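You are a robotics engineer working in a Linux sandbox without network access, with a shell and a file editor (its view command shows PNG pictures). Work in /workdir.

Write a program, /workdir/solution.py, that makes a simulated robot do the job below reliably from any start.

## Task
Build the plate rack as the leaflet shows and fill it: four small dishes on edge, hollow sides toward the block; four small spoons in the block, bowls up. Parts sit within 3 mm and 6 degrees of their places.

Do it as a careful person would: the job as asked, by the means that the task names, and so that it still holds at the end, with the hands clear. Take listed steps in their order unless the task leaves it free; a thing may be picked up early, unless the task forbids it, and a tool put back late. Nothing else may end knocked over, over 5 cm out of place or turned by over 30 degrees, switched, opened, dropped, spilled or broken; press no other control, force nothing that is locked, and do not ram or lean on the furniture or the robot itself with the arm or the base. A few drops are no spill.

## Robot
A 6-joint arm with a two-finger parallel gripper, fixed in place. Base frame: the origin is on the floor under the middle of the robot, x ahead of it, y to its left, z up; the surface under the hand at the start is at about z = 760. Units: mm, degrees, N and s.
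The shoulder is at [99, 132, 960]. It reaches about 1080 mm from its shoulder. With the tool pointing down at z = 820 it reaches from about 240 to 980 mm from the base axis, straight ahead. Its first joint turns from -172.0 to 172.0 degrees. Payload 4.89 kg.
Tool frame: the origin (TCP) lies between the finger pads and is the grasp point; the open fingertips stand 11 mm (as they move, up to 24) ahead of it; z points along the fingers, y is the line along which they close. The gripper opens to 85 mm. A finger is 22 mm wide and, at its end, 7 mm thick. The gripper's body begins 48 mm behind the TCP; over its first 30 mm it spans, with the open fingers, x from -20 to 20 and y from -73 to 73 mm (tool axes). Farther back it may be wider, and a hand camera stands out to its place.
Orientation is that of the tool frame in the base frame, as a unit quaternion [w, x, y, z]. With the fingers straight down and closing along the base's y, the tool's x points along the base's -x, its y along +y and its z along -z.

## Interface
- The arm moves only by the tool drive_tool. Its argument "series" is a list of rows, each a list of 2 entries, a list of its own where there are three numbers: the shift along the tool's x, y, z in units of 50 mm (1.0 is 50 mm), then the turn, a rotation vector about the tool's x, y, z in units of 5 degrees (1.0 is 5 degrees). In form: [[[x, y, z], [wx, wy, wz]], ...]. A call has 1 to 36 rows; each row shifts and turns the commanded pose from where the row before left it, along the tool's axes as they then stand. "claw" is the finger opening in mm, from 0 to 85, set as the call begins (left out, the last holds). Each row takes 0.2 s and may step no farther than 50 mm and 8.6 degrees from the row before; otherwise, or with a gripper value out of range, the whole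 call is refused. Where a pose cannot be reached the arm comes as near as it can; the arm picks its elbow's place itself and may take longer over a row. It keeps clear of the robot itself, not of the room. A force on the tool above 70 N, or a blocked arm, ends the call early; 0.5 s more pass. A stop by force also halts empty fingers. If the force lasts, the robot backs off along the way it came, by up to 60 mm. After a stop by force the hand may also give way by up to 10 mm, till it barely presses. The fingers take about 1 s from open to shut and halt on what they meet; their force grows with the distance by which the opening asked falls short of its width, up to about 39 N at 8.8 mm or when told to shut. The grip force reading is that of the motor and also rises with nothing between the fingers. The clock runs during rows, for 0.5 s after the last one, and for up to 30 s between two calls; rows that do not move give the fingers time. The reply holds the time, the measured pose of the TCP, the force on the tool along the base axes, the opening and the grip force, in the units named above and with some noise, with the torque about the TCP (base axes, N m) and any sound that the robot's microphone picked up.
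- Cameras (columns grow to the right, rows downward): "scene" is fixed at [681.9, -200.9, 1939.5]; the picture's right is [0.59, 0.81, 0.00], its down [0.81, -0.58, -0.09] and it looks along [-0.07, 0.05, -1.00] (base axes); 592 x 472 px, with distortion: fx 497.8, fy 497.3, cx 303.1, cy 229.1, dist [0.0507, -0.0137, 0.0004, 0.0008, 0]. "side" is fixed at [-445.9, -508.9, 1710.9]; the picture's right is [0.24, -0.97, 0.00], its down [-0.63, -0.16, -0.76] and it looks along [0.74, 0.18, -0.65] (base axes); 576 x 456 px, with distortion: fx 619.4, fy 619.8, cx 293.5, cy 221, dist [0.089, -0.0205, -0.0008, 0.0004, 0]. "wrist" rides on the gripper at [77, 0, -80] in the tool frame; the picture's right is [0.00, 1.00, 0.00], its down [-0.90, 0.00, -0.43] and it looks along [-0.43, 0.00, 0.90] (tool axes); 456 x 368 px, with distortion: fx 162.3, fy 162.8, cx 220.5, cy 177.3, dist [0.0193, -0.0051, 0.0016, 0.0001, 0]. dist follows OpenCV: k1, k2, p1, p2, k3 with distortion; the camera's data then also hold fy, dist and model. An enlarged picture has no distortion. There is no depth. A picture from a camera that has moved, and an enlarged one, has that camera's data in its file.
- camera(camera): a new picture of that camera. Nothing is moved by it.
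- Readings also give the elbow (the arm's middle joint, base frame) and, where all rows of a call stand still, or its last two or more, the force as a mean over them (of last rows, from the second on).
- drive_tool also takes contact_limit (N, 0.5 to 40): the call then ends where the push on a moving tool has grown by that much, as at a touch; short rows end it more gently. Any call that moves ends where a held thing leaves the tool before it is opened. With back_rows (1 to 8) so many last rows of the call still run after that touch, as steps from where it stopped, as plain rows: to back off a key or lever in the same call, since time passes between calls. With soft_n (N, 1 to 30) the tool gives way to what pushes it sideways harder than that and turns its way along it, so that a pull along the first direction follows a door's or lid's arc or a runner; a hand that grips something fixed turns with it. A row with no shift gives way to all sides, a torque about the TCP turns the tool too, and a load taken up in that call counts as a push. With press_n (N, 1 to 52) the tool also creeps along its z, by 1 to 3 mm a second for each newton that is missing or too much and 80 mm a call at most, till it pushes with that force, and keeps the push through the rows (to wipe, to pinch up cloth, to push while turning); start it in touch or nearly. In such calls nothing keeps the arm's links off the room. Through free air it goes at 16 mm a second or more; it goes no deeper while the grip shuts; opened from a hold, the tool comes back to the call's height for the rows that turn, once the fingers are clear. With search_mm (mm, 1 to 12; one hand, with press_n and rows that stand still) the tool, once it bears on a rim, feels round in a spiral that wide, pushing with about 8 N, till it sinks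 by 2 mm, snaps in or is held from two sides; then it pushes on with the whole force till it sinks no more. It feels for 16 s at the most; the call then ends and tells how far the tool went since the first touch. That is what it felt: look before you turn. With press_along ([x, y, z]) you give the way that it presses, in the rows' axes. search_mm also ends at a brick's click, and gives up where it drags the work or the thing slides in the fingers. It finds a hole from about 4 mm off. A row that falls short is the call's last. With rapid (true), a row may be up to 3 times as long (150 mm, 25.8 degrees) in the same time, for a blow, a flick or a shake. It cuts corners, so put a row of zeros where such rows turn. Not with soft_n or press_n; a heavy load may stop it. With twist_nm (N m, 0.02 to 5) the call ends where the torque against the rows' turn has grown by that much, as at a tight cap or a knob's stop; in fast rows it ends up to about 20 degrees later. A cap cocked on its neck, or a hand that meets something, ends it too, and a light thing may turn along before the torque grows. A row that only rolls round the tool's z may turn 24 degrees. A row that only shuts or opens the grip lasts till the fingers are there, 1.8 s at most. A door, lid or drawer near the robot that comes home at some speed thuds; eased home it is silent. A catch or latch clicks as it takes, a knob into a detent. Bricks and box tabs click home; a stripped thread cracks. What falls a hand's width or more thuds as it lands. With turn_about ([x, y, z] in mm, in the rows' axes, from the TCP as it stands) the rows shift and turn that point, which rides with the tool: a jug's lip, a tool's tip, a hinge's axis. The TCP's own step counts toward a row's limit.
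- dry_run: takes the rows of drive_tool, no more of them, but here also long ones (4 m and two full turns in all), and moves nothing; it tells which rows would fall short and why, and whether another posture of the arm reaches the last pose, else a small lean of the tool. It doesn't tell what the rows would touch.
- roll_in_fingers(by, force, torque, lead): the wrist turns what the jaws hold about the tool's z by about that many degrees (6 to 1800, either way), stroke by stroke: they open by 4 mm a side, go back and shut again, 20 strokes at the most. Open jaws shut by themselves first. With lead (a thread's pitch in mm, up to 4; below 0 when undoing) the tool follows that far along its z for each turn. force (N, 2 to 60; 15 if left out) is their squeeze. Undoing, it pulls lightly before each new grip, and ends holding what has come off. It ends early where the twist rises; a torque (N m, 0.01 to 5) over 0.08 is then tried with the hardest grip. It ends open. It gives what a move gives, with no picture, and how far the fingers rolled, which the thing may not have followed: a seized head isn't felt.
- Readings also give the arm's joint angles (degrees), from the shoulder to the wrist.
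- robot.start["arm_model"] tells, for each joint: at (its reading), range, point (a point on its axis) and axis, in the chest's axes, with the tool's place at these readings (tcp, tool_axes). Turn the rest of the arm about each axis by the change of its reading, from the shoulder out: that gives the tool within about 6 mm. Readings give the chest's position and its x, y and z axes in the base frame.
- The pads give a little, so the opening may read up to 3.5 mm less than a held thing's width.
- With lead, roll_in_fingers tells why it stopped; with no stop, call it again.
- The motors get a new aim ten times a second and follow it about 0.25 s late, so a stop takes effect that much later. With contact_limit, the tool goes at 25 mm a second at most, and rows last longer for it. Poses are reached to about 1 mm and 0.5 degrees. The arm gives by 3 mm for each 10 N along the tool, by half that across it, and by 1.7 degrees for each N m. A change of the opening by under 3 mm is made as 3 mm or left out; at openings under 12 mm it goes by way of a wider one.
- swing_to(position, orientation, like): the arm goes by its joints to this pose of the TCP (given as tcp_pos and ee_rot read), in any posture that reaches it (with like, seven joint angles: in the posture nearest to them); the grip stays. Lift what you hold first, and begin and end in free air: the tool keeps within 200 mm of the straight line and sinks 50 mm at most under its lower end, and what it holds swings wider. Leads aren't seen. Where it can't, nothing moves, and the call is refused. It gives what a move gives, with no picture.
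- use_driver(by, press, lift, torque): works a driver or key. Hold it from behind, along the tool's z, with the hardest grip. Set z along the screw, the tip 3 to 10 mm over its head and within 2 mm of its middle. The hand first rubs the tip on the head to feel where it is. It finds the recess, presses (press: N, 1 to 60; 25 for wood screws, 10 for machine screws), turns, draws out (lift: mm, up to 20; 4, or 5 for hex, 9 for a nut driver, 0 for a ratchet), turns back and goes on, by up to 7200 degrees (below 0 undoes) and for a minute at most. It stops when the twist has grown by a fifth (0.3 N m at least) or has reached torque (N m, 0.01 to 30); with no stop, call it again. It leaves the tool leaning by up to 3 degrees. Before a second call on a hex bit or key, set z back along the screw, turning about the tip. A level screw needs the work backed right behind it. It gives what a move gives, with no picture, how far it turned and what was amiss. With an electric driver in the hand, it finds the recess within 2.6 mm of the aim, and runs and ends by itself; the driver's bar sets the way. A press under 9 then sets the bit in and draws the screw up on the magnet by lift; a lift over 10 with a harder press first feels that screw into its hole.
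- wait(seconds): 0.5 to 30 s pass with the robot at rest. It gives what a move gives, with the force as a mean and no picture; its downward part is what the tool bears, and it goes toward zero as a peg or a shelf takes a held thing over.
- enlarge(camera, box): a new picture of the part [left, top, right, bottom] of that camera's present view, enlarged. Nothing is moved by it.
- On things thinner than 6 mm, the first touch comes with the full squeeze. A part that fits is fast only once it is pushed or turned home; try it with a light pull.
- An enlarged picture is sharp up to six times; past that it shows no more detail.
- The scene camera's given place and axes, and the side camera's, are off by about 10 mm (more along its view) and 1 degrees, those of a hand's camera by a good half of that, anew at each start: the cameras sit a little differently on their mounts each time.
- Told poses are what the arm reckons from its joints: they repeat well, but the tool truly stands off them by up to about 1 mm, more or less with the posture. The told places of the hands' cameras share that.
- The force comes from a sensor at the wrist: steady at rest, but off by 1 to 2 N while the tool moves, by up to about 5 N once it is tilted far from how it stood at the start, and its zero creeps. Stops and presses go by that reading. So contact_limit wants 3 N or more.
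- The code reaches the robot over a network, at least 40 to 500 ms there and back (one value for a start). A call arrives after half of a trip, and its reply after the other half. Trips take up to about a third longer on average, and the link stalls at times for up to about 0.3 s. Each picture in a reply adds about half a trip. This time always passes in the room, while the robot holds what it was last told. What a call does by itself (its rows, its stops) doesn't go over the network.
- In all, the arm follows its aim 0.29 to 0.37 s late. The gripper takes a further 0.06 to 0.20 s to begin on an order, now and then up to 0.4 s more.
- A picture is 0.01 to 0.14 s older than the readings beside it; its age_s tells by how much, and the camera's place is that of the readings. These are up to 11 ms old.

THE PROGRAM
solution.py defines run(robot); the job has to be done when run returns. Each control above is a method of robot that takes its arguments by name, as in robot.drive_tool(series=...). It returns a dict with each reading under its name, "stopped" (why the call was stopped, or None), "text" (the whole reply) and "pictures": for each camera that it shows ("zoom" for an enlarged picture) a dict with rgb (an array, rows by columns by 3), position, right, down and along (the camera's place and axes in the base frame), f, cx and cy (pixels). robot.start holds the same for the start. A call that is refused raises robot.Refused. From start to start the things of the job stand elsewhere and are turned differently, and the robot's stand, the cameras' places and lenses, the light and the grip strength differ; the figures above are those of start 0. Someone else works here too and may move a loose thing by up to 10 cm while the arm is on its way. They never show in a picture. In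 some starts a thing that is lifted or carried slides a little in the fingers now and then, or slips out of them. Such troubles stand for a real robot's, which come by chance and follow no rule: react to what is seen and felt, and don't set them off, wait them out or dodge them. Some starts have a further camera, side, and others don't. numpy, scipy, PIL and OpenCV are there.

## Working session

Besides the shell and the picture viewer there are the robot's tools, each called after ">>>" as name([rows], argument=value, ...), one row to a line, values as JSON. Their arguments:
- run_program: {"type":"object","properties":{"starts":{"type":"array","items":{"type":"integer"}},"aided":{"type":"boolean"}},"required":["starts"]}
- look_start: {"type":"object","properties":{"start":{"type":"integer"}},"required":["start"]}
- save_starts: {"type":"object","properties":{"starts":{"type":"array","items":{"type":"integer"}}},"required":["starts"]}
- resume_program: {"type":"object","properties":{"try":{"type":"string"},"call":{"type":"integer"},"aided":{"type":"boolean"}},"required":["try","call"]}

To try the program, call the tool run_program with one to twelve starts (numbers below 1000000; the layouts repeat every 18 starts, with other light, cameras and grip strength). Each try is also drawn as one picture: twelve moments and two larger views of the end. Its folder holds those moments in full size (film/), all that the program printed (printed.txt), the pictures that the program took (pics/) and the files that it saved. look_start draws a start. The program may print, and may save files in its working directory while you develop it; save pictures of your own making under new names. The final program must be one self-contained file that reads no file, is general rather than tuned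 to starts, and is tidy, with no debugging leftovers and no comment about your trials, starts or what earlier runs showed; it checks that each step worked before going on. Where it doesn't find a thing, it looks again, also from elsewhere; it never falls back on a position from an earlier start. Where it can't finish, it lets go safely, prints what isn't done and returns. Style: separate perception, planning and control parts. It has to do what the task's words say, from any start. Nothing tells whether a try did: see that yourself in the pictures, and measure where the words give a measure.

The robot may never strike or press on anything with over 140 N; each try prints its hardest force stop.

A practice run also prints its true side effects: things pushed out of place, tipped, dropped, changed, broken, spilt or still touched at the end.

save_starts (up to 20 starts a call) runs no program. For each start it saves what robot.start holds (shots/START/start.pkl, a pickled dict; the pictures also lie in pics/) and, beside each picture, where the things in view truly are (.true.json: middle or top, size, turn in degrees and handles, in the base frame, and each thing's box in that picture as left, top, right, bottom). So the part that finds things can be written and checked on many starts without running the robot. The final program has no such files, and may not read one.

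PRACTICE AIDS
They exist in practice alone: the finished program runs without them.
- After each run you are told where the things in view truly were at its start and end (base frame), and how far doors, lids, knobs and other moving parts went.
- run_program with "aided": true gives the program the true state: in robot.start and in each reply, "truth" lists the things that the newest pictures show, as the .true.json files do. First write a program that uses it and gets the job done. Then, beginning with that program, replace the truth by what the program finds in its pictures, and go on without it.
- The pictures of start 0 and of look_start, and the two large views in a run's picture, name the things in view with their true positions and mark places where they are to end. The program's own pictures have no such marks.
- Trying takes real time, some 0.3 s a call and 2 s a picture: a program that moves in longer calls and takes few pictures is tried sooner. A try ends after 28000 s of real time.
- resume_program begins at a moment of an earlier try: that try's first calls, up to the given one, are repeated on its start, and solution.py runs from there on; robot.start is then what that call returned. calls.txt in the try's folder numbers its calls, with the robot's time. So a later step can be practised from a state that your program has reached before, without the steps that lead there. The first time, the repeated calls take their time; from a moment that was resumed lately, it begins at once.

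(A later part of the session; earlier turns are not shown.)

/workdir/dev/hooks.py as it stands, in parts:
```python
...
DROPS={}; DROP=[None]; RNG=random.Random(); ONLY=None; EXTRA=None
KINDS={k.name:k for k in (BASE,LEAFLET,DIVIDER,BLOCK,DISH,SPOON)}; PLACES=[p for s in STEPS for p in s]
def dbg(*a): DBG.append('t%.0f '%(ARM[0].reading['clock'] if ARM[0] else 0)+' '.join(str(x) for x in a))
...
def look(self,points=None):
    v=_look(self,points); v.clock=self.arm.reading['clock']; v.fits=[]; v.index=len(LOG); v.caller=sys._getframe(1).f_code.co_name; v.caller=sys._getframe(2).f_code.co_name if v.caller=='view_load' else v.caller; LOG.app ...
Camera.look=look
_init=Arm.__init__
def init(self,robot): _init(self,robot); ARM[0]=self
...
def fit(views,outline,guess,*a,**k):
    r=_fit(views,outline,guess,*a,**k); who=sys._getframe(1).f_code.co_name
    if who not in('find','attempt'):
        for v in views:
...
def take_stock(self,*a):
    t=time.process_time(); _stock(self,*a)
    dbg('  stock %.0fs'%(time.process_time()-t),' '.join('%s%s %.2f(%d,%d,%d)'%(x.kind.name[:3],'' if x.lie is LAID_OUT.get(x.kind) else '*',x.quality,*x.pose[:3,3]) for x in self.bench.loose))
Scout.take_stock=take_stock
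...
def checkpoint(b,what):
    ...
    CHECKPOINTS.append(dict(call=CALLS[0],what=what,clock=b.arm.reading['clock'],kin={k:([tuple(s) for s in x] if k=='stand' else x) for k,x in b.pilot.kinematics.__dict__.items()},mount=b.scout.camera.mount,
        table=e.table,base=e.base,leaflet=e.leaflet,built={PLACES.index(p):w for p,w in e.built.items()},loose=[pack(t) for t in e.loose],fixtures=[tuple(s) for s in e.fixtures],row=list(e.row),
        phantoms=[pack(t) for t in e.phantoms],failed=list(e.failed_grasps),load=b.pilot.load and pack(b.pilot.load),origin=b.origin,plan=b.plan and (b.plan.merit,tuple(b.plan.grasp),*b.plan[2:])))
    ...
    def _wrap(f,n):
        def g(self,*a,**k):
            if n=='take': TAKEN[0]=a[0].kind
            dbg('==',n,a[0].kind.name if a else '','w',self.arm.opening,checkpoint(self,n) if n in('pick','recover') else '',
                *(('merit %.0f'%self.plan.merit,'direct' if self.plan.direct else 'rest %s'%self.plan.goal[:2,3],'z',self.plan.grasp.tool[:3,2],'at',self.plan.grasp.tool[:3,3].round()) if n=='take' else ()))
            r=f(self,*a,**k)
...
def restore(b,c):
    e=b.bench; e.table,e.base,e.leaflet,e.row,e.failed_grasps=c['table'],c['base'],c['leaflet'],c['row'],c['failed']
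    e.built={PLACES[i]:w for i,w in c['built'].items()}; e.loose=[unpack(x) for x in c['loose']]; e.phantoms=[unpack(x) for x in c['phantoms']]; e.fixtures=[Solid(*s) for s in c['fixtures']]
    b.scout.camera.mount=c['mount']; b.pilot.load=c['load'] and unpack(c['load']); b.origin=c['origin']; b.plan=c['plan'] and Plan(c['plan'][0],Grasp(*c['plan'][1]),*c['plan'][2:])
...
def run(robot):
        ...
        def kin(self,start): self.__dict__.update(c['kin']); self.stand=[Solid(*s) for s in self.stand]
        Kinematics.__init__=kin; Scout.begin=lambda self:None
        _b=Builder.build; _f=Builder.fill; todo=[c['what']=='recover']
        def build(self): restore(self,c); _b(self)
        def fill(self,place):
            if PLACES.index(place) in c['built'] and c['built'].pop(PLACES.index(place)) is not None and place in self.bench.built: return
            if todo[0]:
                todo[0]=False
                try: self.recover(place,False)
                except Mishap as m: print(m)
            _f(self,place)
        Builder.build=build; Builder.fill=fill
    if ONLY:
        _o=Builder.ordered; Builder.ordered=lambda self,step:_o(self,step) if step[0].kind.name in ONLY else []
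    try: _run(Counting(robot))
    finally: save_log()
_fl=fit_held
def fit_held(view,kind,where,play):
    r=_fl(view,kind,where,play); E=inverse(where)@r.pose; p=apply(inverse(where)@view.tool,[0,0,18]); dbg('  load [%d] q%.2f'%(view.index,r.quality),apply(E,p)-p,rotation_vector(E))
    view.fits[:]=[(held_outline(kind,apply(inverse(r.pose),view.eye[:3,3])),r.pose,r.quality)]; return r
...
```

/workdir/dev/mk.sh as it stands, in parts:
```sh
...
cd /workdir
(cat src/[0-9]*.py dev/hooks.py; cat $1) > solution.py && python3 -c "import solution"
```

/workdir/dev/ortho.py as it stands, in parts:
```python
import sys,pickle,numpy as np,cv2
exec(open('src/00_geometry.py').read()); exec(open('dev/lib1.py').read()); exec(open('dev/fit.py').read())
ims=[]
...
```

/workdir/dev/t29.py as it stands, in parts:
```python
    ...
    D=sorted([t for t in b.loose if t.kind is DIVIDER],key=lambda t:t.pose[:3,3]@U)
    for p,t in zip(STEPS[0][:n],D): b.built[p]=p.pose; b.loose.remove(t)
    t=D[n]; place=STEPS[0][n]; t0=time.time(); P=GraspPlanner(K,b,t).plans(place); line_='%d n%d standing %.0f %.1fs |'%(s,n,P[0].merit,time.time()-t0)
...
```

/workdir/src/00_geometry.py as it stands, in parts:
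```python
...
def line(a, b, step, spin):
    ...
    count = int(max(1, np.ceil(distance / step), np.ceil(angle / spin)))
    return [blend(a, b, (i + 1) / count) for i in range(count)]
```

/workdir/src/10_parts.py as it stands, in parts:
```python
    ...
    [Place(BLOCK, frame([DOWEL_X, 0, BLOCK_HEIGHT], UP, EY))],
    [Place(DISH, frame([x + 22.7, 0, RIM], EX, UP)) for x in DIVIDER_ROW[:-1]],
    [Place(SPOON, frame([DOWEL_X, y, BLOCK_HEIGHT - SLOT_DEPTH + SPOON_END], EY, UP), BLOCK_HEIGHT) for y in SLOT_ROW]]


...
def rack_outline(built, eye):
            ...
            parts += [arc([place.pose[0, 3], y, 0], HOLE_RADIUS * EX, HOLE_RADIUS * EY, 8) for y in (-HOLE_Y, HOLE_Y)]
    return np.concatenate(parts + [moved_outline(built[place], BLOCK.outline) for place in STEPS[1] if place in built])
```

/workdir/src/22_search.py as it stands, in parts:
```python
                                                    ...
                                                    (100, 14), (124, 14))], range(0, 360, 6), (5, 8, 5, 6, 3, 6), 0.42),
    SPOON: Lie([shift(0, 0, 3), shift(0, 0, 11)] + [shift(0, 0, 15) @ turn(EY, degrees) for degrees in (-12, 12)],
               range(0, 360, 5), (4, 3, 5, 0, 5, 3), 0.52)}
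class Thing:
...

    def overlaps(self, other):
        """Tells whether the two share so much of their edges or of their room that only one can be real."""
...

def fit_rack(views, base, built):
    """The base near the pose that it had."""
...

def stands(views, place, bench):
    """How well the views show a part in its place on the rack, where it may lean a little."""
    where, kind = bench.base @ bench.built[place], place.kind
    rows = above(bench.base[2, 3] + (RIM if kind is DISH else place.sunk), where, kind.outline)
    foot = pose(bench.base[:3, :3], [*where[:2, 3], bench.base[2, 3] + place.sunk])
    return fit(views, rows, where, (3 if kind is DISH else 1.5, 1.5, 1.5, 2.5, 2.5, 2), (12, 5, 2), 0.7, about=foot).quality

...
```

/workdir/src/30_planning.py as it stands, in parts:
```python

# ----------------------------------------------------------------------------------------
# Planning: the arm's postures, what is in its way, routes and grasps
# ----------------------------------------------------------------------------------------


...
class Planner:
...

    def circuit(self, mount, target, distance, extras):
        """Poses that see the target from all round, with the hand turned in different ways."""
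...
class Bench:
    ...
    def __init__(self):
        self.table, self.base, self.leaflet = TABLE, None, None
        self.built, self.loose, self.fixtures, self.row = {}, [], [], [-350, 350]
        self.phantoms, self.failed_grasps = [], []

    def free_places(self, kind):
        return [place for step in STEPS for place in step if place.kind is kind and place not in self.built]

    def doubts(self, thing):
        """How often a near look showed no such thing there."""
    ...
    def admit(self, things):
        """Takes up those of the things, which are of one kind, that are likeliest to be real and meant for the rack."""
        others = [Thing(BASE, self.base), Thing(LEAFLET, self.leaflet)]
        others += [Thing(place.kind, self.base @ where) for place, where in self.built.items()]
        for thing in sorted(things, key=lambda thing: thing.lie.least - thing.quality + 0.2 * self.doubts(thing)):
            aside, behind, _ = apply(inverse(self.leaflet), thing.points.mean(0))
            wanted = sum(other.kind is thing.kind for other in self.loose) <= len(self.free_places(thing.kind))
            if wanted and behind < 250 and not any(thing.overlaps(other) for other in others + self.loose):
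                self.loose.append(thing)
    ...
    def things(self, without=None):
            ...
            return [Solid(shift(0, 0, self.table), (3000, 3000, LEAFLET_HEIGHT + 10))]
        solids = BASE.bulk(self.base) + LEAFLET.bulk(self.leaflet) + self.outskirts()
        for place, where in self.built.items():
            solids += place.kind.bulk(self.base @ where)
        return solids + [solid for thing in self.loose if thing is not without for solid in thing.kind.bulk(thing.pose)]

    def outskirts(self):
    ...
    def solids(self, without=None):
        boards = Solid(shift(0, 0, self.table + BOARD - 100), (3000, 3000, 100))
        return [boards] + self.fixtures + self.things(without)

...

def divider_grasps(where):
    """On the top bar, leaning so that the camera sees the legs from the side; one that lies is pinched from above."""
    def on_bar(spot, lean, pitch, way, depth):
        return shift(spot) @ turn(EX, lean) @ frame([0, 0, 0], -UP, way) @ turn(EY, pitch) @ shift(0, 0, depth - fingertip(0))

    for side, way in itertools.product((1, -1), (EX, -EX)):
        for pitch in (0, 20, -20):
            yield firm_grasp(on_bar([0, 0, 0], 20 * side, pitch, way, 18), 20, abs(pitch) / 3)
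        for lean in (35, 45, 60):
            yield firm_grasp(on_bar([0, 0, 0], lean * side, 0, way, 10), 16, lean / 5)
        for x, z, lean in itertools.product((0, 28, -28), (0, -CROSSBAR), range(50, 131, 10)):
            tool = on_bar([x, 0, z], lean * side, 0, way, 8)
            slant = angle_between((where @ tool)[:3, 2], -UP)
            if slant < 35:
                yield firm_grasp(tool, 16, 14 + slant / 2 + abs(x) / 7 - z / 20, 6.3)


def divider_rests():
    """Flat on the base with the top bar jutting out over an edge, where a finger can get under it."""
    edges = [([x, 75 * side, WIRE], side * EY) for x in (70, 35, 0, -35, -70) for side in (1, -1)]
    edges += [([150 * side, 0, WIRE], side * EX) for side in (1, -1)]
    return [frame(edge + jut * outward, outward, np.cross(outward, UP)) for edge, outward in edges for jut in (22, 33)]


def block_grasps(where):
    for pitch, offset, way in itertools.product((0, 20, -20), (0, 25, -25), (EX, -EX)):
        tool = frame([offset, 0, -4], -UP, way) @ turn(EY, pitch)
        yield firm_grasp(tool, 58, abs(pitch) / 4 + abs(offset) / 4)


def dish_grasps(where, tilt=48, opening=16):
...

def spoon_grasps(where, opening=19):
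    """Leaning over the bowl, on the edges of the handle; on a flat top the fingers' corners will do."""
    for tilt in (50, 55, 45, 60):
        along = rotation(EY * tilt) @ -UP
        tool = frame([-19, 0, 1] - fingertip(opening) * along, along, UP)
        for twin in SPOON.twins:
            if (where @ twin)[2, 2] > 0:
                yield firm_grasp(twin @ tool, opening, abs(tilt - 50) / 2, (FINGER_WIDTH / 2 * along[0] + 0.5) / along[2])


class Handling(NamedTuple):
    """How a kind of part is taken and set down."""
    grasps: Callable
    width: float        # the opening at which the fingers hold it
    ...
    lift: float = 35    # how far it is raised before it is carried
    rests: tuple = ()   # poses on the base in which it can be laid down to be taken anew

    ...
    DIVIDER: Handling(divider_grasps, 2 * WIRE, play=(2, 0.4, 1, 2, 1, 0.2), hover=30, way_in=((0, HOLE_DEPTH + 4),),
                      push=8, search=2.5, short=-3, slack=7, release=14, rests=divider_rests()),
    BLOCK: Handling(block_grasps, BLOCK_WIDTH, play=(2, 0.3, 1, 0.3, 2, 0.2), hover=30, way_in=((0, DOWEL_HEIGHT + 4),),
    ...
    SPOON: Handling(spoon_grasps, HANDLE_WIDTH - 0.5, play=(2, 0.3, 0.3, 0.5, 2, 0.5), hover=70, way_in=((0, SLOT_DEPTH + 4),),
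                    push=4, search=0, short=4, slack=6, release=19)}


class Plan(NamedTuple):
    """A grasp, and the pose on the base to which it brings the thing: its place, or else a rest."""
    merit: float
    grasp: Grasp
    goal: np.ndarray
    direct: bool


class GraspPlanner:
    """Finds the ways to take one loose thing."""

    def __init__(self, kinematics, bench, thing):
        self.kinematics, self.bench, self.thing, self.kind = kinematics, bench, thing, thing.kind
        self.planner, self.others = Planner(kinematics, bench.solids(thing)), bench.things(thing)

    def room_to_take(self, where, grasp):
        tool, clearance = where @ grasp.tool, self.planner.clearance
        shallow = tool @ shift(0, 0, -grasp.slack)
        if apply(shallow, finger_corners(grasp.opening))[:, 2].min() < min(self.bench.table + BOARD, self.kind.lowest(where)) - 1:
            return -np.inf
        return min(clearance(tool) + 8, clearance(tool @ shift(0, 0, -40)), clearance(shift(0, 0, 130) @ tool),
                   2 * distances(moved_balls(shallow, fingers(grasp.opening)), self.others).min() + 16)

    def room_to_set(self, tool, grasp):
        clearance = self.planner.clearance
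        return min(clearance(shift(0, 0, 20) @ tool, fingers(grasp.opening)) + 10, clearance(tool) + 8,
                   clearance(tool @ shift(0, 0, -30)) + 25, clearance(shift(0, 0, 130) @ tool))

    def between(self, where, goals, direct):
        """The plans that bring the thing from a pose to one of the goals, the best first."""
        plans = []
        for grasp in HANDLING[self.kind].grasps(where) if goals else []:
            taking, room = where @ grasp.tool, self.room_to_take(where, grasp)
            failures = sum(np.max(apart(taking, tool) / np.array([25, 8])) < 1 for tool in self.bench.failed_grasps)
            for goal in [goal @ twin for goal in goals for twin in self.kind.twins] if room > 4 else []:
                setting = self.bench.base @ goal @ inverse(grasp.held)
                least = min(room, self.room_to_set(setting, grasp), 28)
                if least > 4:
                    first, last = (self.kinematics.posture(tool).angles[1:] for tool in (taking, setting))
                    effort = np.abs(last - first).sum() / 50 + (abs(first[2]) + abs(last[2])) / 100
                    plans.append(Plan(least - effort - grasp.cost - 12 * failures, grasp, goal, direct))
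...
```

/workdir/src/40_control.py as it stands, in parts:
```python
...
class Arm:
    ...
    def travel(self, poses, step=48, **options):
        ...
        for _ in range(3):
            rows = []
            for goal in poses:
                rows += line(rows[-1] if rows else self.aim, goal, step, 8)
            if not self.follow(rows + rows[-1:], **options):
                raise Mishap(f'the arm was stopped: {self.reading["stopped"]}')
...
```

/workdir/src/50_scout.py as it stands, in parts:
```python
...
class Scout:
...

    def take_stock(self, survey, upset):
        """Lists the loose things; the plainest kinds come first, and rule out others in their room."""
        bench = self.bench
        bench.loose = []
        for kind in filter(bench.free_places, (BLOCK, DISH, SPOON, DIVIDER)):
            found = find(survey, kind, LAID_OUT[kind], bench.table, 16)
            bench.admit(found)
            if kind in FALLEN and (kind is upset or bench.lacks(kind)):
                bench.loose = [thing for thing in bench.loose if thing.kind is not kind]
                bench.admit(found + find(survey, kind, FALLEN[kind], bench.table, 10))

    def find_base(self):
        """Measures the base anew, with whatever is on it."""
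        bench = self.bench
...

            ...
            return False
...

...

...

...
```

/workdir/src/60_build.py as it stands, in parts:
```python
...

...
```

```bash
cd /workdir; cp -r src /tmp/src_v29; python3 - <<'E'
import re
def sub(path, old, new, count=1):
    s=open(path).read()
    assert old in s, (path, old[:60])
    open(path,'w').write(s.replace(old,new,count))

# ---- parts
sub('src/10_parts.py','''    [Place(DISH, frame([x + 22.7, 0, RIM], EX, UP)) for x in DIVIDER_ROW[:-1]],
    [Place(SPOON, frame([DOWEL_X, y, BLOCK_HEIGHT - SLOT_DEPTH + SPOON_END], EY, UP), BLOCK_HEIGHT) for y in SLOT_ROW]]
''','''    [Place(DISH, frame([x + 22.7, 0, RIM], EX, UP)) for x in DIVIDER_ROW[-2::-1]],
    [Place(SPOON, frame([DOWEL_X, y, BLOCK_HEIGHT - SLOT_DEPTH + SPOON_END], EY, UP), BLOCK_HEIGHT) for y in SLOT_ROW[::-1]]]
PLACES = [place for step in STEPS for place in step]
''')
sub('src/00_geometry.py','''    return [blend(a, b, (i + 1) / count) for i in range(count)]
''','''    return [blend(a, b, (i + 1) / count) for i in range(count)]


def lines(poses, step, spin):
    return [between for a, b in zip(poses, poses[1:]) for between in line(a, b, step, spin)]


def turn_at(point, axis, degrees):
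    return shift(point) @ turn(axis, degrees) @ shift(-np.asarray(point))
''')

# ---- search
s=open('src/22_search.py').read()
a=s.index('    def overlaps(self, other):'); b=s.index('def fit_rack(')
s=s[:a]+'''    def clashes(self, others):
        """Tells whether it shares so much of its edges or of its room with other things that it can't be real."""
        points, akin = self.points, [other.points for other in others if other.kind is self.kind]
        if akin and np.mean(cdist(points, np.concatenate(akin)).min(1) < 6) > 0.25:
            return True
        return np.mean(distances(balls(points, 0), [solid for other in others for solid in other.kind.bulk(other.pose)]) < -5) > 0.05


def lookalikes(kind, where):
    """The pose, and those that are easily taken for it: a divider's crossbar looks like its top bar."""
    return [where, where @ turn_at([0, 0, -CROSSBAR / 2], EX, 180)] if kind is DIVIDER and where[2, 2] < 0.5 else [where]


def examine(views, kind, lie, guess):
    """The thing that far views show near a guess; those that show it edge on are left out, as any long edge fits there."""
    points = apply(guess, kind.outline[:, :3])
    views = [view for view in views if view.shows(points).mean() > 0.3
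             and abs(unit(apply(inverse(guess), view.eye[:3, 3]) - kind.middle) @ kind.normal) > 0.11]
    if len(views) < 2:
        return Thing(kind, guess, lie)
    result = fit(views, kind.outline, guess, lie.spread, (2 * lie.spread[0] + 2, 5, 3), 1.2)
    return Thing(kind, result.pose, lie, result.quality / (1 + 0.3 * len(points) / max(result.shown, 1)))


def find(survey, kind, lie, table, count):
    """The things of a kind that lie in that way in a survey, the surest first."""
    guesses = [entry for rest in lie.poses
               for entry in survey.candidates(kind.outline, shift(0, 0, table) @ rest, lie.turns, count)]
    guesses = sorted(guesses, key=lambda entry: -entry[0])[:count + 3 * len(lie.poses)]
    things = [examine(survey.views, kind, lie, guess) for _, guess in guesses]
    return sorted((thing for thing in things if thing.quality > lie.least), key=lambda thing: -thing.quality)


'''+s[b:]
s=s.replace('''def stands(views, place, bench):
    """How well the views show a part in its place on the rack, where it may lean a little."""
    where, kind = bench.base @ bench.built[place], place.kind
    rows = above(bench.base[2, 3] + (RIM if kind is DISH else place.sunk), where, kind.outline)
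    foot = pose(bench.base[:3, :3], [*where[:2, 3], bench.base[2, 3] + place.sunk])
''','''def stands(views, place, base):
    """How well the views show a part in its place on the rack, where it may lean a little."""
    where, kind = base @ place.pose, place.kind
    rows = above(base[2, 3] + (RIM if kind is DISH else place.sunk), where, kind.outline)
    foot = pose(base[:3, :3], [*where[:2, 3], base[2, 3] + place.sunk])
''')
s=s.replace('''    SPOON: Lie([shift(0, 0, 3), shift(0, 0, 11)] + [shift(0, 0, 15) @ turn(EY, degrees) for degrees in (-12, 12)],''',
'''    SPOON: Lie([shift(0, 0, height) for height in (3, 11, 23)] + [shift(0, 0, 15) @ turn(EY, degrees) for degrees in (-12, 12)],''')
open('src/22_search.py','w').write(s)

# ---- planning
s=open('src/30_planning.py').read()
s=s.replace('''    def circuit(self, mount''','''    def vantages(self, mount, target, distance, azimuth, extras):
        """Poses that look down on the target at a slant, from about that direction."""
        for slant, aside, spin in itertools.product((45, 35, 25), (0, 12, -12), (0, 180, 60, -60, 120, -120)):
            way = heading(azimuth + aside)
            attitude = turn(np.cross(UP, way), slant) @ frame([0, 0, 0], -UP, -way) @ turn(UP, spin)
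            tool = view_pose(mount, target, distance, attitude)
            if self.clearance(tool, extras) > 22:
                yield tool

    def circuit(self, mount''')
s=s.replace('''        self.phantoms, self.failed_grasps = [], []

    def free_places(self, kind):
        return [place for step in STEPS for place in step if place.kind is kind and place not in self.built]
''','''        self.vacated, self.phantoms, self.failed_grasps = [], [], []

    def free_places(self, kind=None):
        return [place for place in PLACES if kind in (None, place.kind) and place not in self.built]
''')
s=s.replace('''            if wanted and behind < 250 and not any(thing.overlaps(other) for other in others + self.loose):''',
'''            if wanted and thing.quality > thing.lie.least and behind < 250 and not thing.clashes(others + self.loose):''')
s=s.replace('''        return [boards] + self.fixtures + self.things(without)''','''        sockets = [SOCKETS._replace(pose=thing.pose @ SOCKETS.pose) for thing in self.vacated if thing.kind is DIVIDER]
        return [boards] + sockets + self.things(without)''')
s=s.replace("self.built, self.loose, self.fixtures, self.row = {}, [], [], [-350, 350]","self.built, self.loose, self.row = {}, [], [-350, 350]")
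a=s.index('def divider_grasps(where):'); b=s.index('def block_grasps(where):')
s=s[:a]+'''def divider_grasps(where):
    """On the top bar, leaning so that the camera sees the legs from the side; one that lies flat is pinched from above."""
    def on_bar(spot, lean, pitch, way, depth):
        return shift(spot) @ turn(EX, lean) @ frame([0, 0, 0], -UP, way) @ turn(EY, pitch) @ shift(0, 0, depth - fingertip(0))

    for side, way in itertools.product((1, -1), (EX, -EX)):
        for pitch in (0, 20, -20):
            yield firm_grasp(on_bar([0, 0, 0], 20 * side, pitch, way, 18), 20, abs(pitch) / 3)
        for x, lean in itertools.product((0, 28, -28), (35, 45, 55, 65, 75)):
            yield firm_grasp(on_bar([x, 0, 0], lean * side, 0, way, 16), 16, lean / 5 + abs(x) / 7, 9)
        for x, z, lean in itertools.product((0, 28, -28), (0, -CROSSBAR), range(50, 131, 10)):
            tool = on_bar([x, 0, z], lean * side, 0, way, 8)
            slant = angle_between((where @ tool)[:3, 2], -UP)
            if slant < 25:
                yield firm_grasp(tool, 16, (8 if z else 45) + slant / 2 + abs(x) / 7, 6.3)


def divider_rests(bench):
    """Flat on the base with the top bar jutting out over an edge, where a finger can get under it."""
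    edges = [([x, 75 * side, WIRE], side * EY) for x in (80, 50, 20, -10, -40, -70) for side in (1, -1)]
    edges += [([150 * side, 0, WIRE], side * EX) for side in (1, -1)]
    return [frame(edge + 33 * outward, outward, np.cross(outward, UP)) for edge, outward in edges]


def spoon_rests(bench):
    """Where spoons were laid out."""
    return [inverse(bench.base) @ thing.pose for thing in bench.vacated if thing.kind is SPOON]


'''+s[b:]
a=s.index('def spoon_grasps(where'); b=s.index('class Handling(')
s=s[:a]+'''def spoon_grasps(where, opening=19):
    """On the edges of the handle, best leaning over the bowl; on a flat top the fingers' corners will do."""
    for tilt, way in [(tilt, UP) for tilt in (50, 55, 45, 60)] + list(itertools.product((0, 25, -25), (EX, -EX))):
        along = rotation(EY * tilt) @ -UP
        tool = frame([-19, 0, 1] - fingertip(opening) * along, along, way)
        cost = abs(tilt - 50) / 2 if way is UP else 8 + abs(tilt) / 4 - 2 * way[0]
        slack = (FINGER_WIDTH / 2 * abs(along[0]) + 0.5) / -along[2]
        for twin in SPOON.twins:
            if (where @ twin)[2, 2] > 0:
                yield firm_grasp(twin @ (tool if tilt else tool @ shift(0, 0, 3)), opening, cost, max(slack, 3))


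'''+s[b:]
s=s.replace("    rests: tuple = ()   # poses on the base in which it can be laid down to be taken anew",
            "    rests: Callable = None  # gives poses, in the base's axes, in which it can be laid down to be taken anew")
s=s.replace("rests=divider_rests())","rests=divider_rests)").replace("short=4, slack=6, release=19)","short=4, slack=6, release=19, rests=spoon_rests)")
a=s.index('class Plan(NamedTuple):')
s=s[:a]+'''class Plan(NamedTuple):
    """A grasp, the motions that raise the thing, and the pose on the base to which it goes: its place, or else a rest."""
    merit: float
    grasp: Grasp
    way_up: list
    goal: np.ndarray
    direct: bool


def way_up(kind, where, direct):
    """A lying divider would turn in the fingers, so on the way to its place it is first tipped up on its legs."""
    slant, motions = angle_between(where[:3, 2], UP), [np.eye(4)]
    if kind is DIVIDER and direct and slant > 30:
        motions = [shift(0, 0, 3) @ turn_at(apply(where, -LEG * UP), np.cross(where[:3, 2], UP), degrees)
                   for degrees in np.linspace(0, slant - 25, 6)[1:]]
    return motions + [shift(0, 0, 25) @ motions[-1]]


class GraspPlanner:
    """Finds the ways to take one loose thing."""

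    def __init__(self, kinematics, bench, thing):
        self.kinematics, self.bench, self.thing, self.kind = kinematics, bench, thing, thing.kind
        self.planner, self.others = Planner(kinematics, bench.solids(thing)), bench.things(thing)

    def room_to_take(self, where, grasp, motions):
        tool, clearance = where @ grasp.tool, self.planner.clearance
        shallow = tool @ shift(0, 0, -grasp.slack)
        if apply(shallow, finger_corners(grasp.opening))[:, 2].min() < min(self.bench.table + BOARD, self.kind.lowest(where)) - 1:
            return -np.inf
        return min(clearance(tool) + 8, clearance(tool @ shift(0, 0, -40)), clearance(shift(0, 0, 105) @ motions[-1] @ tool),
                   *(clearance(motion @ tool) + 8 for motion in motions[2:-1:2]),
                   2 * distances(moved_balls(shallow, fingers(grasp.opening)), self.others).min() + 16)

    def room_to_set(self, tool, grasp):
        clearance = self.planner.clearance
        return min(clearance(shift(0, 0, 20) @ tool, fingers(grasp.opening)) + 10, clearance(tool) + 8,
                   clearance(tool @ shift(0, 0, -30)) + 25, clearance(shift(0, 0, 130) @ tool))

    def between(self, where, goals, direct):
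        """The plans that bring the thing from a pose to one of the goals, the best first; each goal comes with its cost."""
        plans, motions = [], way_up(self.kind, where, direct)
        for grasp in HANDLING[self.kind].grasps(where) if goals else []:
            taking, room = where @ grasp.tool, self.room_to_take(where, grasp, motions)
            failures = sum(np.max(apart(taking, tool) / np.array([25, 8])) < 1 for tool in self.bench.failed_grasps)
            for (cost, goal), twin in itertools.product(goals if room > 4 else [], self.kind.twins):
                setting = self.bench.base @ goal @ twin @ inverse(grasp.held)
                least = min(room, self.room_to_set(setting, grasp), 28)
                if least > 4:
                    first, last = (self.kinematics.posture(tool).angles[1:] for tool in (taking, setting))
                    effort = np.abs(last - first).sum() / 50 + (abs(first[2]) + abs(last[2])) / 100
                    plans.append(Plan(least - effort - cost - grasp.cost - 12 * failures, grasp, motions, goal @ twin, direct))
        return sorted(plans, key=lambda plan: -plan.merit)

    def gap(self, goal, solids):
        return distances(moved_balls(self.bench.base @ goal, self.kind.balls), solids).min()

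    def plans(self, place, rested):
        """The plans for a place; a thing that no good grasp takes there goes to a rest from which one does."""
        loose = [solid for thing in self.bench.loose if thing is not self.thing for solid in thing.kind.bulk(thing.pose)]
        goals, rests = [(0, place.pose)] if self.gap(place.pose, loose) > 0 else [], HANDLING[self.kind].rests
        plans = self.between(self.thing.pose, goals, True)
        if not rests or plans and plans[0].merit > (-25 if rested else -5):
            return plans
        onward = [(15 - plan.merit, rest) for rest in rests(self.bench) if self.gap(shift(0, 0, 5) @ rest, self.others) > 3
                  for plan in self.between(self.bench.base @ rest, goals, True)[:1]]
        plans += self.between(self.thing.pose, sorted(onward, key=lambda entry: entry[0])[:4], False)
        return sorted(plans, key=lambda plan: -plan.merit)
'''
open('src/30_planning.py','w').write(s)

sub('src/40_control.py','''            rows = []
            for goal in poses:
                rows += line(rows[-1] if rows else self.aim, goal, step, 8)
''','''            rows = lines([self.aim] + poses, step, 8)
''')

# ---- scout
s=open('src/50_scout.py').read()
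a=s.index('    def take_stock('); b=s.index('    def find_base(')
s=s[:a]+'''    def take_stock(self, survey, upset):
        """Lists the loose things.  Those that have stayed come first, then the plainest kinds; they rule out others in their room."""
        bench = self.bench
        known, bench.loose = [thing for thing in bench.loose if not bench.doubts(thing)], []
        bench.admit([examine(survey.views, thing.kind, thing.lie, thing.pose) for thing in known])
        for kind in (BLOCK, DISH, SPOON, DIVIDER):
            if kind is upset or bench.lacks(kind):
                lies = [LAID_OUT[kind], FALLEN[kind]] if kind in FALLEN and upset else [LAID_OUT[kind]]
                bench.admit([thing for lie in lies for thing in find(survey, kind, lie, bench.table, 16 if len(lie.poses) < 2 else 10)])

'''+s[b:]
a=s.index('    def inspect('); b=s.index('    def follow_base(')
s=s[:a]+'''    def inspect(self, thing):
        """Measures a loose thing from near by; tells whether it is there."""
        views = self.views_of(thing.kind.hull(thing.pose, 12), 220, 20)
        result = max((fit(views, thing.kind.outline, where, thing.lie.spread) for where in lookalikes(thing.kind, thing.pose)),
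                     key=lambda result: result.quality)
        if result.quality < 0.75 * thing.lie.least:
            self.bench.loose.remove(thing)
            self.bench.phantoms.append(thing)
            return False
        thing.pose = result.pose
        return True

    def confirm(self, thing):
        """Checks from where the hand is that the thing has stayed in its place."""
        view = self.camera.look(thing.kind.hull(thing.pose, 8))
        if fit([view], thing.kind.outline, thing.pose, (1, 1, 1, 0.5, 0.5, 0.5), (4, 2), 0.7).quality < 0.3:
            self.bench.phantoms.append(thing)
            raise Mishap('it is no longer where it was seen')

'''+s[b:]
a=s.index('    def sees(')
s=s[:a]+'''    def view_from(self, azimuth, points):
        """A slanting picture of the points, or None if the arm can't get there."""
        tools = self.pilot.planner.vantages(self.camera.mount, points.mean(0), 290, azimuth, self.pilot.extras())
        return self.camera.look(points) if any(map(self.pilot.go, itertools.islice(tools, 6))) else None

    def review(self, kind):
        """Looks at the rack from two sides and notes which of the places for a kind are filled."""
        bench, places = self.bench, [place for place in PLACES if place.kind is kind]
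        points = np.concatenate([kind.hull(bench.base @ place.pose, 15) for place in places])
        front = bearing(bench.base[:3, 1] * np.sign(apply(inverse(bench.base), self.pilot.kinematics.foot)[1]))
        views = [view for view in (self.view_from(front + aside, points) for aside in (45, -45)) if view]
        if not views:
            raise Mishap('no way was found to a view of the rack')
        for place in places:
            if stands(views, place, bench.base) > STANDING[kind]:
                bench.built.setdefault(place, place.pose)
            else:
                bench.built.pop(place, None)
'''
open('src/50_scout.py','w').write(s)
sub('src/22_search.py','''def stands(views''','''STANDING = {DIVIDER: 0.38, BLOCK: 0.38, DISH: 0.4, SPOON: 0.42}


def stands(views''')

# ---- build
s=open('src/60_build.py').read()
a=s.index('    def build(self):'); b=s.index('    def holds(self):')
s=s[:a]+'''    def build(self):
        self.scout.begin()
        mishaps, fewest, upset = 0, len(PLACES), None
        while self.bench.free_places():
            place = self.bench.free_places()[0]
            try:
                if upset:
                    self.recover(upset, give_back=mishaps % 3 == 0)
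                else:
                    self.bring(place)
                upset = None
            except Mishap as mishap:
                print(f'{place.kind.name.capitalize()}: {mishap}.')
                mishaps, upset = mishaps + 1, place.kind
                if mishaps > PATIENCE:
                    raise Mishap(f'a {place.kind.name} could not be set in') from mishap
            if len(self.bench.free_places()) < fewest:
                mishaps, fewest = 0, len(self.bench.free_places())
        self.pilot.rise()

    def bring(self, place):
        if not self.pilot.load:
            self.pick(place)
        if not self.plan.direct:
            self.lay_down()
            self.pick(place, rested=True)
        if not self.plan.direct:
            raise Mishap('no grasp takes it to its place')
        self.deliver(self.plan.place)
        self.release(self.plan.place)

'''+s[b:]
s=s.replace('''class Builder:''','''PATIENCE = 10   # how many mishaps in a row are borne


class Builder:''').replace('# ---------\n\n\nPATIENCE','# ---------\n\nPATIENCE')
s=s.replace("    def recover(self, place, give_back):","    def recover(self, kind, give_back):")
s=s.replace('''        if not pilot.load:
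            self.scout.survey(upset=place.kind)
''','''        if not pilot.load:
            self.scout.review(kind)
            self.scout.survey(upset=kind)
''')
s=s.replace("self.deliver(self.plan.place)\n        self.release(self.plan.place)","self.deliver(place)\n        self.release(place)")
s=s.replace('''    def plans(self, thing, place):
        return GraspPlanner(self.pilot.kinematics, self.bench, thing).plans(place)

    def pick(self, place):''','''    def pick(self, place, rested=False):''')
s=s.replace("for self.plan in self.plans(thing, place)[:8]:","for plan in GraspPlanner(self.pilot.kinematics, bench, thing).plans(place, rested)[:8]:")
s=s.replace('''                    if self.pilot.go(thing.pose @ self.plan.grasp.tool @ shift(0, 0, -40), self.plan.grasp.opening):
                        return self.take(thing, self.plan.grasp)''','''                    if self.pilot.go(thing.pose @ plan.grasp.tool @ shift(0, 0, -40), plan.grasp.opening):
                        return self.take(thing, plan)''')
a=s.index('    def take(self'); b=s.index('    def lay_down(')
s=s[:a]+'''    def take(self, thing, plan):
        arm, bench, handling, grasp = self.arm, self.bench, HANDLING[thing.kind], plan.grasp
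        tool = thing.pose @ grasp.tool
        bench.failed_grasps.append(tool)
        self.scout.confirm(thing)
        near = tool @ shift(0, 0, -fingertip(grasp.opening) - 4)
        arm.move(near, 8)
        arm.settle(near, [[0, 0, fingertip(grasp.opening)]])
        if not arm.creep(tool, grasp.slack):
            raise Mishap('the fingers met something beside it')
        arm.grip(handling.nip)
        held = shift((inverse(arm.tool) @ tool)[:3, 3] * [1, 0, 1]) @ grasp.held
        self.pilot.load, self.plan, self.origin = Thing(thing.kind, held), plan, arm.tool
        bench.loose.remove(thing)
        if thing.lie is LAID_OUT[thing.kind]:
            bench.vacated.append(thing)
        if not arm.follow(lines([arm.aim] + [motion @ arm.aim for motion in plan.way_up], 5, 3), contact_limit=12):
            self.pilot.load = None
            raise Mishap('it does not come up')
        if handling.nip:
            arm.grip(0)
        arm.move(shift(0, 0, handling.lift - 25) @ arm.aim, 15)
        if not self.holds():
            raise Mishap('it is not in the fingers as it should be')
        bench.failed_grasps.pop()
        self.scout.check_load()

'''+s[b:]
a=s.index('    def release(self'); b=s.index('    def give_up(')
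s=s[:a]+'''    def release(self, place):
        bench = self.bench
        self.let_go(HANDLING[place.kind].release)
        bench.built[place] = self.plan.goal
        if HANDLING[place.kind].search:
            self.scout.follow_base()
        filled = set(bench.built)
        self.scout.review(place.kind)
        if filled - set(bench.built):
            raise Mishap('one is not in its place')
        if not bench.free_places(place.kind):
            bench.loose = [thing for thing in bench.loose if thing.kind is not place.kind]

'''+s[b:]
open('src/60_build.py','w').write(s)
E
grep -n "fixtures" src/*; sed -n 1,20p src/60_build.py
```

```text
# ----------------------------------------------------------------------------------------
# The job: building
# ----------------------------------------------------------------------------------------


PATIENCE = 10   # how many mishaps in a row are borne


class Builder:
    """Works through the leaflet's steps."""

    def __init__(self, robot):
        self.arm, self.bench = Arm(robot), Bench()
        self.pilot = Pilot(self.arm, self.bench)
        self.scout = Scout(self.pilot)
        self.plan = self.origin = None

    def build(self):
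```

```bash
cd /workdir; python3 - <<'E'
def sub(path, old, new, count=1):
    s=open(path).read()
    assert old in s, (path, old[:60])
    open(path,'w').write(s.replace(old,new,count))
sub('src/10_parts.py','for y in SLOT_ROW[::-1]]]','for y in SLOT_ROW]]')
sub('src/10_parts.py',"[moved_outline(built[place], BLOCK.outline) for place in STEPS[1] if place in built])","[moved_outline(place.pose, BLOCK.outline) for place in built if place.kind is BLOCK])")
P='src/30_planning.py'
sub(P,"self.built, self.loose, self.row = {}, [], [-350, 350]","self.built, self.loose, self.row = [], [], [-350, 350]")
sub(P,'''        others = [Thing(BASE, self.base), Thing(LEAFLET, self.leaflet)]
        others += [Thing(place.kind, self.base @ where) for place, where in self.built.items()]
''','''        others = self.rack() + [Thing(LEAFLET, self.leaflet)]
''')
sub(P,'''        solids = BASE.bulk(self.base) + LEAFLET.bulk(self.leaflet) + self.outskirts()
        for place, where in self.built.items():
            solids += place.kind.bulk(self.base @ where)
        return solids + [solid for thing in self.loose if thing is not without for solid in thing.kind.bulk(thing.pose)]
''','''        return self.outskirts() + bulk_of(thing for thing in self.rack() + [Thing(LEAFLET, self.leaflet)] + self.loose
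                                          if thing is not without)
''')
sub(P,'''    def doubts(self, thing):''','''    def next_place(self):
        """The leaflet's order; spoons go in from the robot's side, so the farthest slot comes first."""
        places = self.free_places(self.free_places()[0].kind)
        return max(places, key=lambda place: np.linalg.norm((self.base @ place.pose)[:2, 3]) * (place.kind is SPOON))

    def rack(self):
        return [Thing(BASE, self.base)] + [Thing(place.kind, self.base @ place.pose) for place in self.built]

    def doubts(self, thing):''')
sub(P,'''        loose = [solid for thing in self.bench.loose if thing is not self.thing for solid in thing.kind.bulk(thing.pose)]
''','''        loose = bulk_of(thing for thing in self.bench.loose if thing is not self.thing)
''')
s=open(P).read()
a=s.index('def spoon_grasps(where'); b=s.index('class Handling(')
s=s[:a]+'''def spoon_grasps(where, opening=19):
    """On the edges of the handle, best leaning over the bowl; on a flat top the fingers' corners will do."""
    for tilt, way in [(tilt, UP) for tilt in (50, 55, 45, 60)] + list(itertools.product((0, 25, -25), (EX, -EX))):
        along = rotation(EY * tilt) @ -UP
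        corner = FINGER_WIDTH / 2 * abs(along[0])
        height = min(1, corner - 5)
        tool = frame([-19, 0, height] - fingertip(opening) * along, along, way)
        cost = abs(tilt - 50) / 2 if way is UP else 8 + abs(tilt) / 4 - 2 * way[0]
        for twin in SPOON.twins:
            if (where @ twin)[2, 2] > 0:
                yield firm_grasp(twin @ tool, opening, cost, (height - corner - 1.5) / along[2])


'''+s[b:]
open(P,'w').write(s)
sub('src/22_search.py','''        return np.mean(distances(balls(points, 0), [solid for other in others for solid in other.kind.bulk(other.pose)]) < -5) > 0.05
''','''        return np.mean(distances(balls(points, 0), bulk_of(others)) < -5) > 0.05


def bulk_of(things):
    return [solid for thing in things for solid in thing.kind.bulk(thing.pose)]
''')
P='src/50_scout.py'
sub(P,"[moved_outline(where, place.kind.outline) for place, where in bench.built.items() if place.kind is BLOCK]","[moved_outline(place.pose, BLOCK.outline) for place in bench.built if place.kind is BLOCK]")
sub(P,"self.bench.base, self.bench.built[STEPS[1][0]]","self.bench.base, STEPS[1][0].pose")
sub(P,'''        for place in places:
            if stands(views, place, bench.base) > STANDING[kind]:
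                bench.built.setdefault(place, place.pose)
            else:
                bench.built.pop(place, None)
''','''        bench.built = [place for place in bench.built if place.kind is not kind]
        bench.built += [place for place in places if stands(views, place, bench.base) > STANDING[kind]]
''')
P='src/60_build.py'
sub(P,"bench.built[place] = self.plan.goal","bench.built.append(place)")
sub(P,"place = self.bench.free_places()[0]","place = self.bench.next_place()")
sub(P,"-----\n\n\nPATIENCE","-----\n\nPATIENCE")

# hooks
s=open('dev/hooks.py').read()
s=s.replace("; PLACES=[p for s in STEPS for p in s]","; ALL=list(PLACES); SKIP=False")
s=s.replace("LOG.append(v); return v","LOG.append(v)\n    if len(LOG)>25: LOG[-25].__dict__.pop('slopes',None)\n    return v")
s=s.replace("if who not in('find','attempt'):","if who=='<genexpr>': who='inspect'\n    if who not in('examine','attempt','stands'):")
s=s.replace("t=time.process_time(); _stock(self,*a)","t=time.process_time(); _stock(self,*a)\n    for v in LOG: v.__dict__.pop('slopes',None)")
s=s.replace("built={PLACES.index(p):w for p,w in e.built.items()}","built=[ALL.index(p) for p in e.built]").replace("fixtures=[tuple(s) for s in e.fixtures]","vacated=[pack(t) for t in e.vacated]")
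s=s.replace("e.built={PLACES[i]:w for i,w in c['built'].items()}","e.built=[ALL[i] for i in c['built']]").replace("e.fixtures=[Solid(*s) for s in c['fixtures']]","e.vacated=[unpack(x) for x in c['vacated']]")
s=s.replace("dbg('==',n,a[0].kind.name if a else ''","dbg('==',n,getattr(a[0],'kind',a[0]).name if a else ''")
s=s.replace("*(('merit %.0f'%self.plan.merit,'direct' if self.plan.direct else 'rest %s'%self.plan.goal[:2,3],'z',self.plan.grasp.tool[:3,2],'at',self.plan.grasp.tool[:3,3].round()) if n=='take' else ()))",
 "*(('merit %.0f'%a[1].merit,'direct' if a[1].direct else 'rest %s'%a[1].goal[:2,3].round(),'z',a[1].grasp.tool[:3,2],'at',a[1].grasp.tool[:3,3].round()) if n=='take' else ()))")
a=s.index("        Kinematics.__init__=kin;"); b=s.index("    try: _run(Counting(robot))")
s=s[:a]+'''        Kinematics.__init__=kin; Scout.begin=lambda self:None
        _b=Builder.build; _r=Builder.bring; todo=[c['what']=='recover']
        def build(self): restore(self,c); _b(self)
        def bring(self,place):
            if todo[0]: todo[0]=False; raise Mishap('resumed')
            _r(self,place)
        Builder.build=build; Builder.bring=bring
    if ONLY: PLACES[:]=[p for p in PLACES if p.kind.name in ONLY]
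    if SKIP:
        _c=Builder.build
        def build2(self):
            while True:
                try: return _c(self)
                except Mishap as m:
                    if 'could not be set' not in str(m): raise
                    print('SKIP',m); self.give_up(); PLACES.remove(self.bench.next_place()); Scout.begin=lambda self:None
        Builder.build=build2
'''+s[b:]
s+='''_stands=stands; QS=[]
def stands(views,place,base):
    r=_stands(views,place,base); QS.append('%.2f'%r); return r
_review=Scout.review
def review(self,kind):
    n=len(LOG); was=''.join('x' if p in self.bench.built else '-' for p in PLACES if p.kind is kind); del QS[:]; _review(self,kind)
    dbg('  review',kind.name,list(range(n,len(LOG))),was,*QS)
    for v in LOG[n:]: v.fits[:]=[(p.kind.outline,self.bench.base@p.pose,float(q)) for p,q in zip([p for p in PLACES if p.kind is kind],QS)]
Scout.review=review
'''
open('dev/hooks.py','w').write(s)
E
cat > dev/x2.py <<'E'

DROPS={'dish':(2,0.6,10,520),'spoon':(2,0.6,10,480)}; SKIP=True; PATIENCE=2
E
dev/mk.sh dev/x2.py; sed -i 's/b.built\[p\]=p.pose/b.built.append(p)/; s/plans(place)/plans(place,False)/g' dev/t29.py; timeout 500 python3 dev/t29.py
```

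```text
{'name': 'plate rack base', 'centre': [606.0, -216.0, 776.0], 'size': [300.0, 150.0, 32.0], 'yaw': -131.0, 'tilt': 0, 'foot_top_z': [760.0, 792.0], 'box': [213, 206, 346, 284]}
0 n2 standing 17 0.3s | on base 99 ('-0', False, [20.0, -108.0], [28.0, 16.0, -78.0]) 2.5s | table 18 ('7', False, [-10.0, -108.0], [0.0, 16.0, -78.0]) 1.8s |
2 n2 standing 16 0.3s | on base 108 ('-0', False, [20.0, -108.0], [28.0, 16.0, -78.0]) 3.4s | table 17 ('10', False, [-10.0, -108.0], [0.0, 16.0, -78.0]) 2.6s |
4 n4 standing 17 0.4s | on base 33 ('2', False, [183.0, 0.0], [0.0, 16.0, -78.0]) 1.1s | table 3 ('-29', False, [183.0, 0.0], [0.0, 16.0, 0.0]) 0.7s |
6 n4 standing 17 0.4s | on base 44 ('2', False, [183.0, 0.0], [0.0, 16.0, -78.0]) 1.2s | table 18 ('8', False, [183.0, 0.0], [0.0, 16.0, -78.0]) 0.8s |
8 n1 standing 17 0.4s | on base 41 ('-10', False, [-40.0, -108.0], [-28.0, 16.0, -78.0]) 1.5s | table 9 ('9', False, [-40.0, -108.0], [0.0, 16.0, -78.0]) 1.0s |
10 n4 standing 17 0.4s | on base 44 ('2', False, [183.0, 0.0], [0.0, 16.0, -78.0]) 1.2s | table 18 ('9', False, [183.0, 0.0], [0.0, 16.0, -78.0]) 0.7s |
12 n0 standing 24 0.3s | on base 252 ('0', False, [20.0, -108.0], [0.0, 16.0, -78.0]) 6.0s | table 6 ('-49', True, [-125.0, 0.0], [-28.0, 16.0, 0.0]) 4.5s |
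14 n0 standing 22 0.3s | on base 139 ('4', False, [20.0, -108.0], [0.0, 16.0, -78.0]) 3.9s | table 0 [] 2.9s |
16 n4 standing 17 0.4s | on base 39 ('-5', False, [183.0, 0.0], [0.0, 16.0, -78.0]) 1.1s | table 5 ('-12', False, [183.0, 0.0], [-28.0, 16.0, -78.0]) 0.6s |
```

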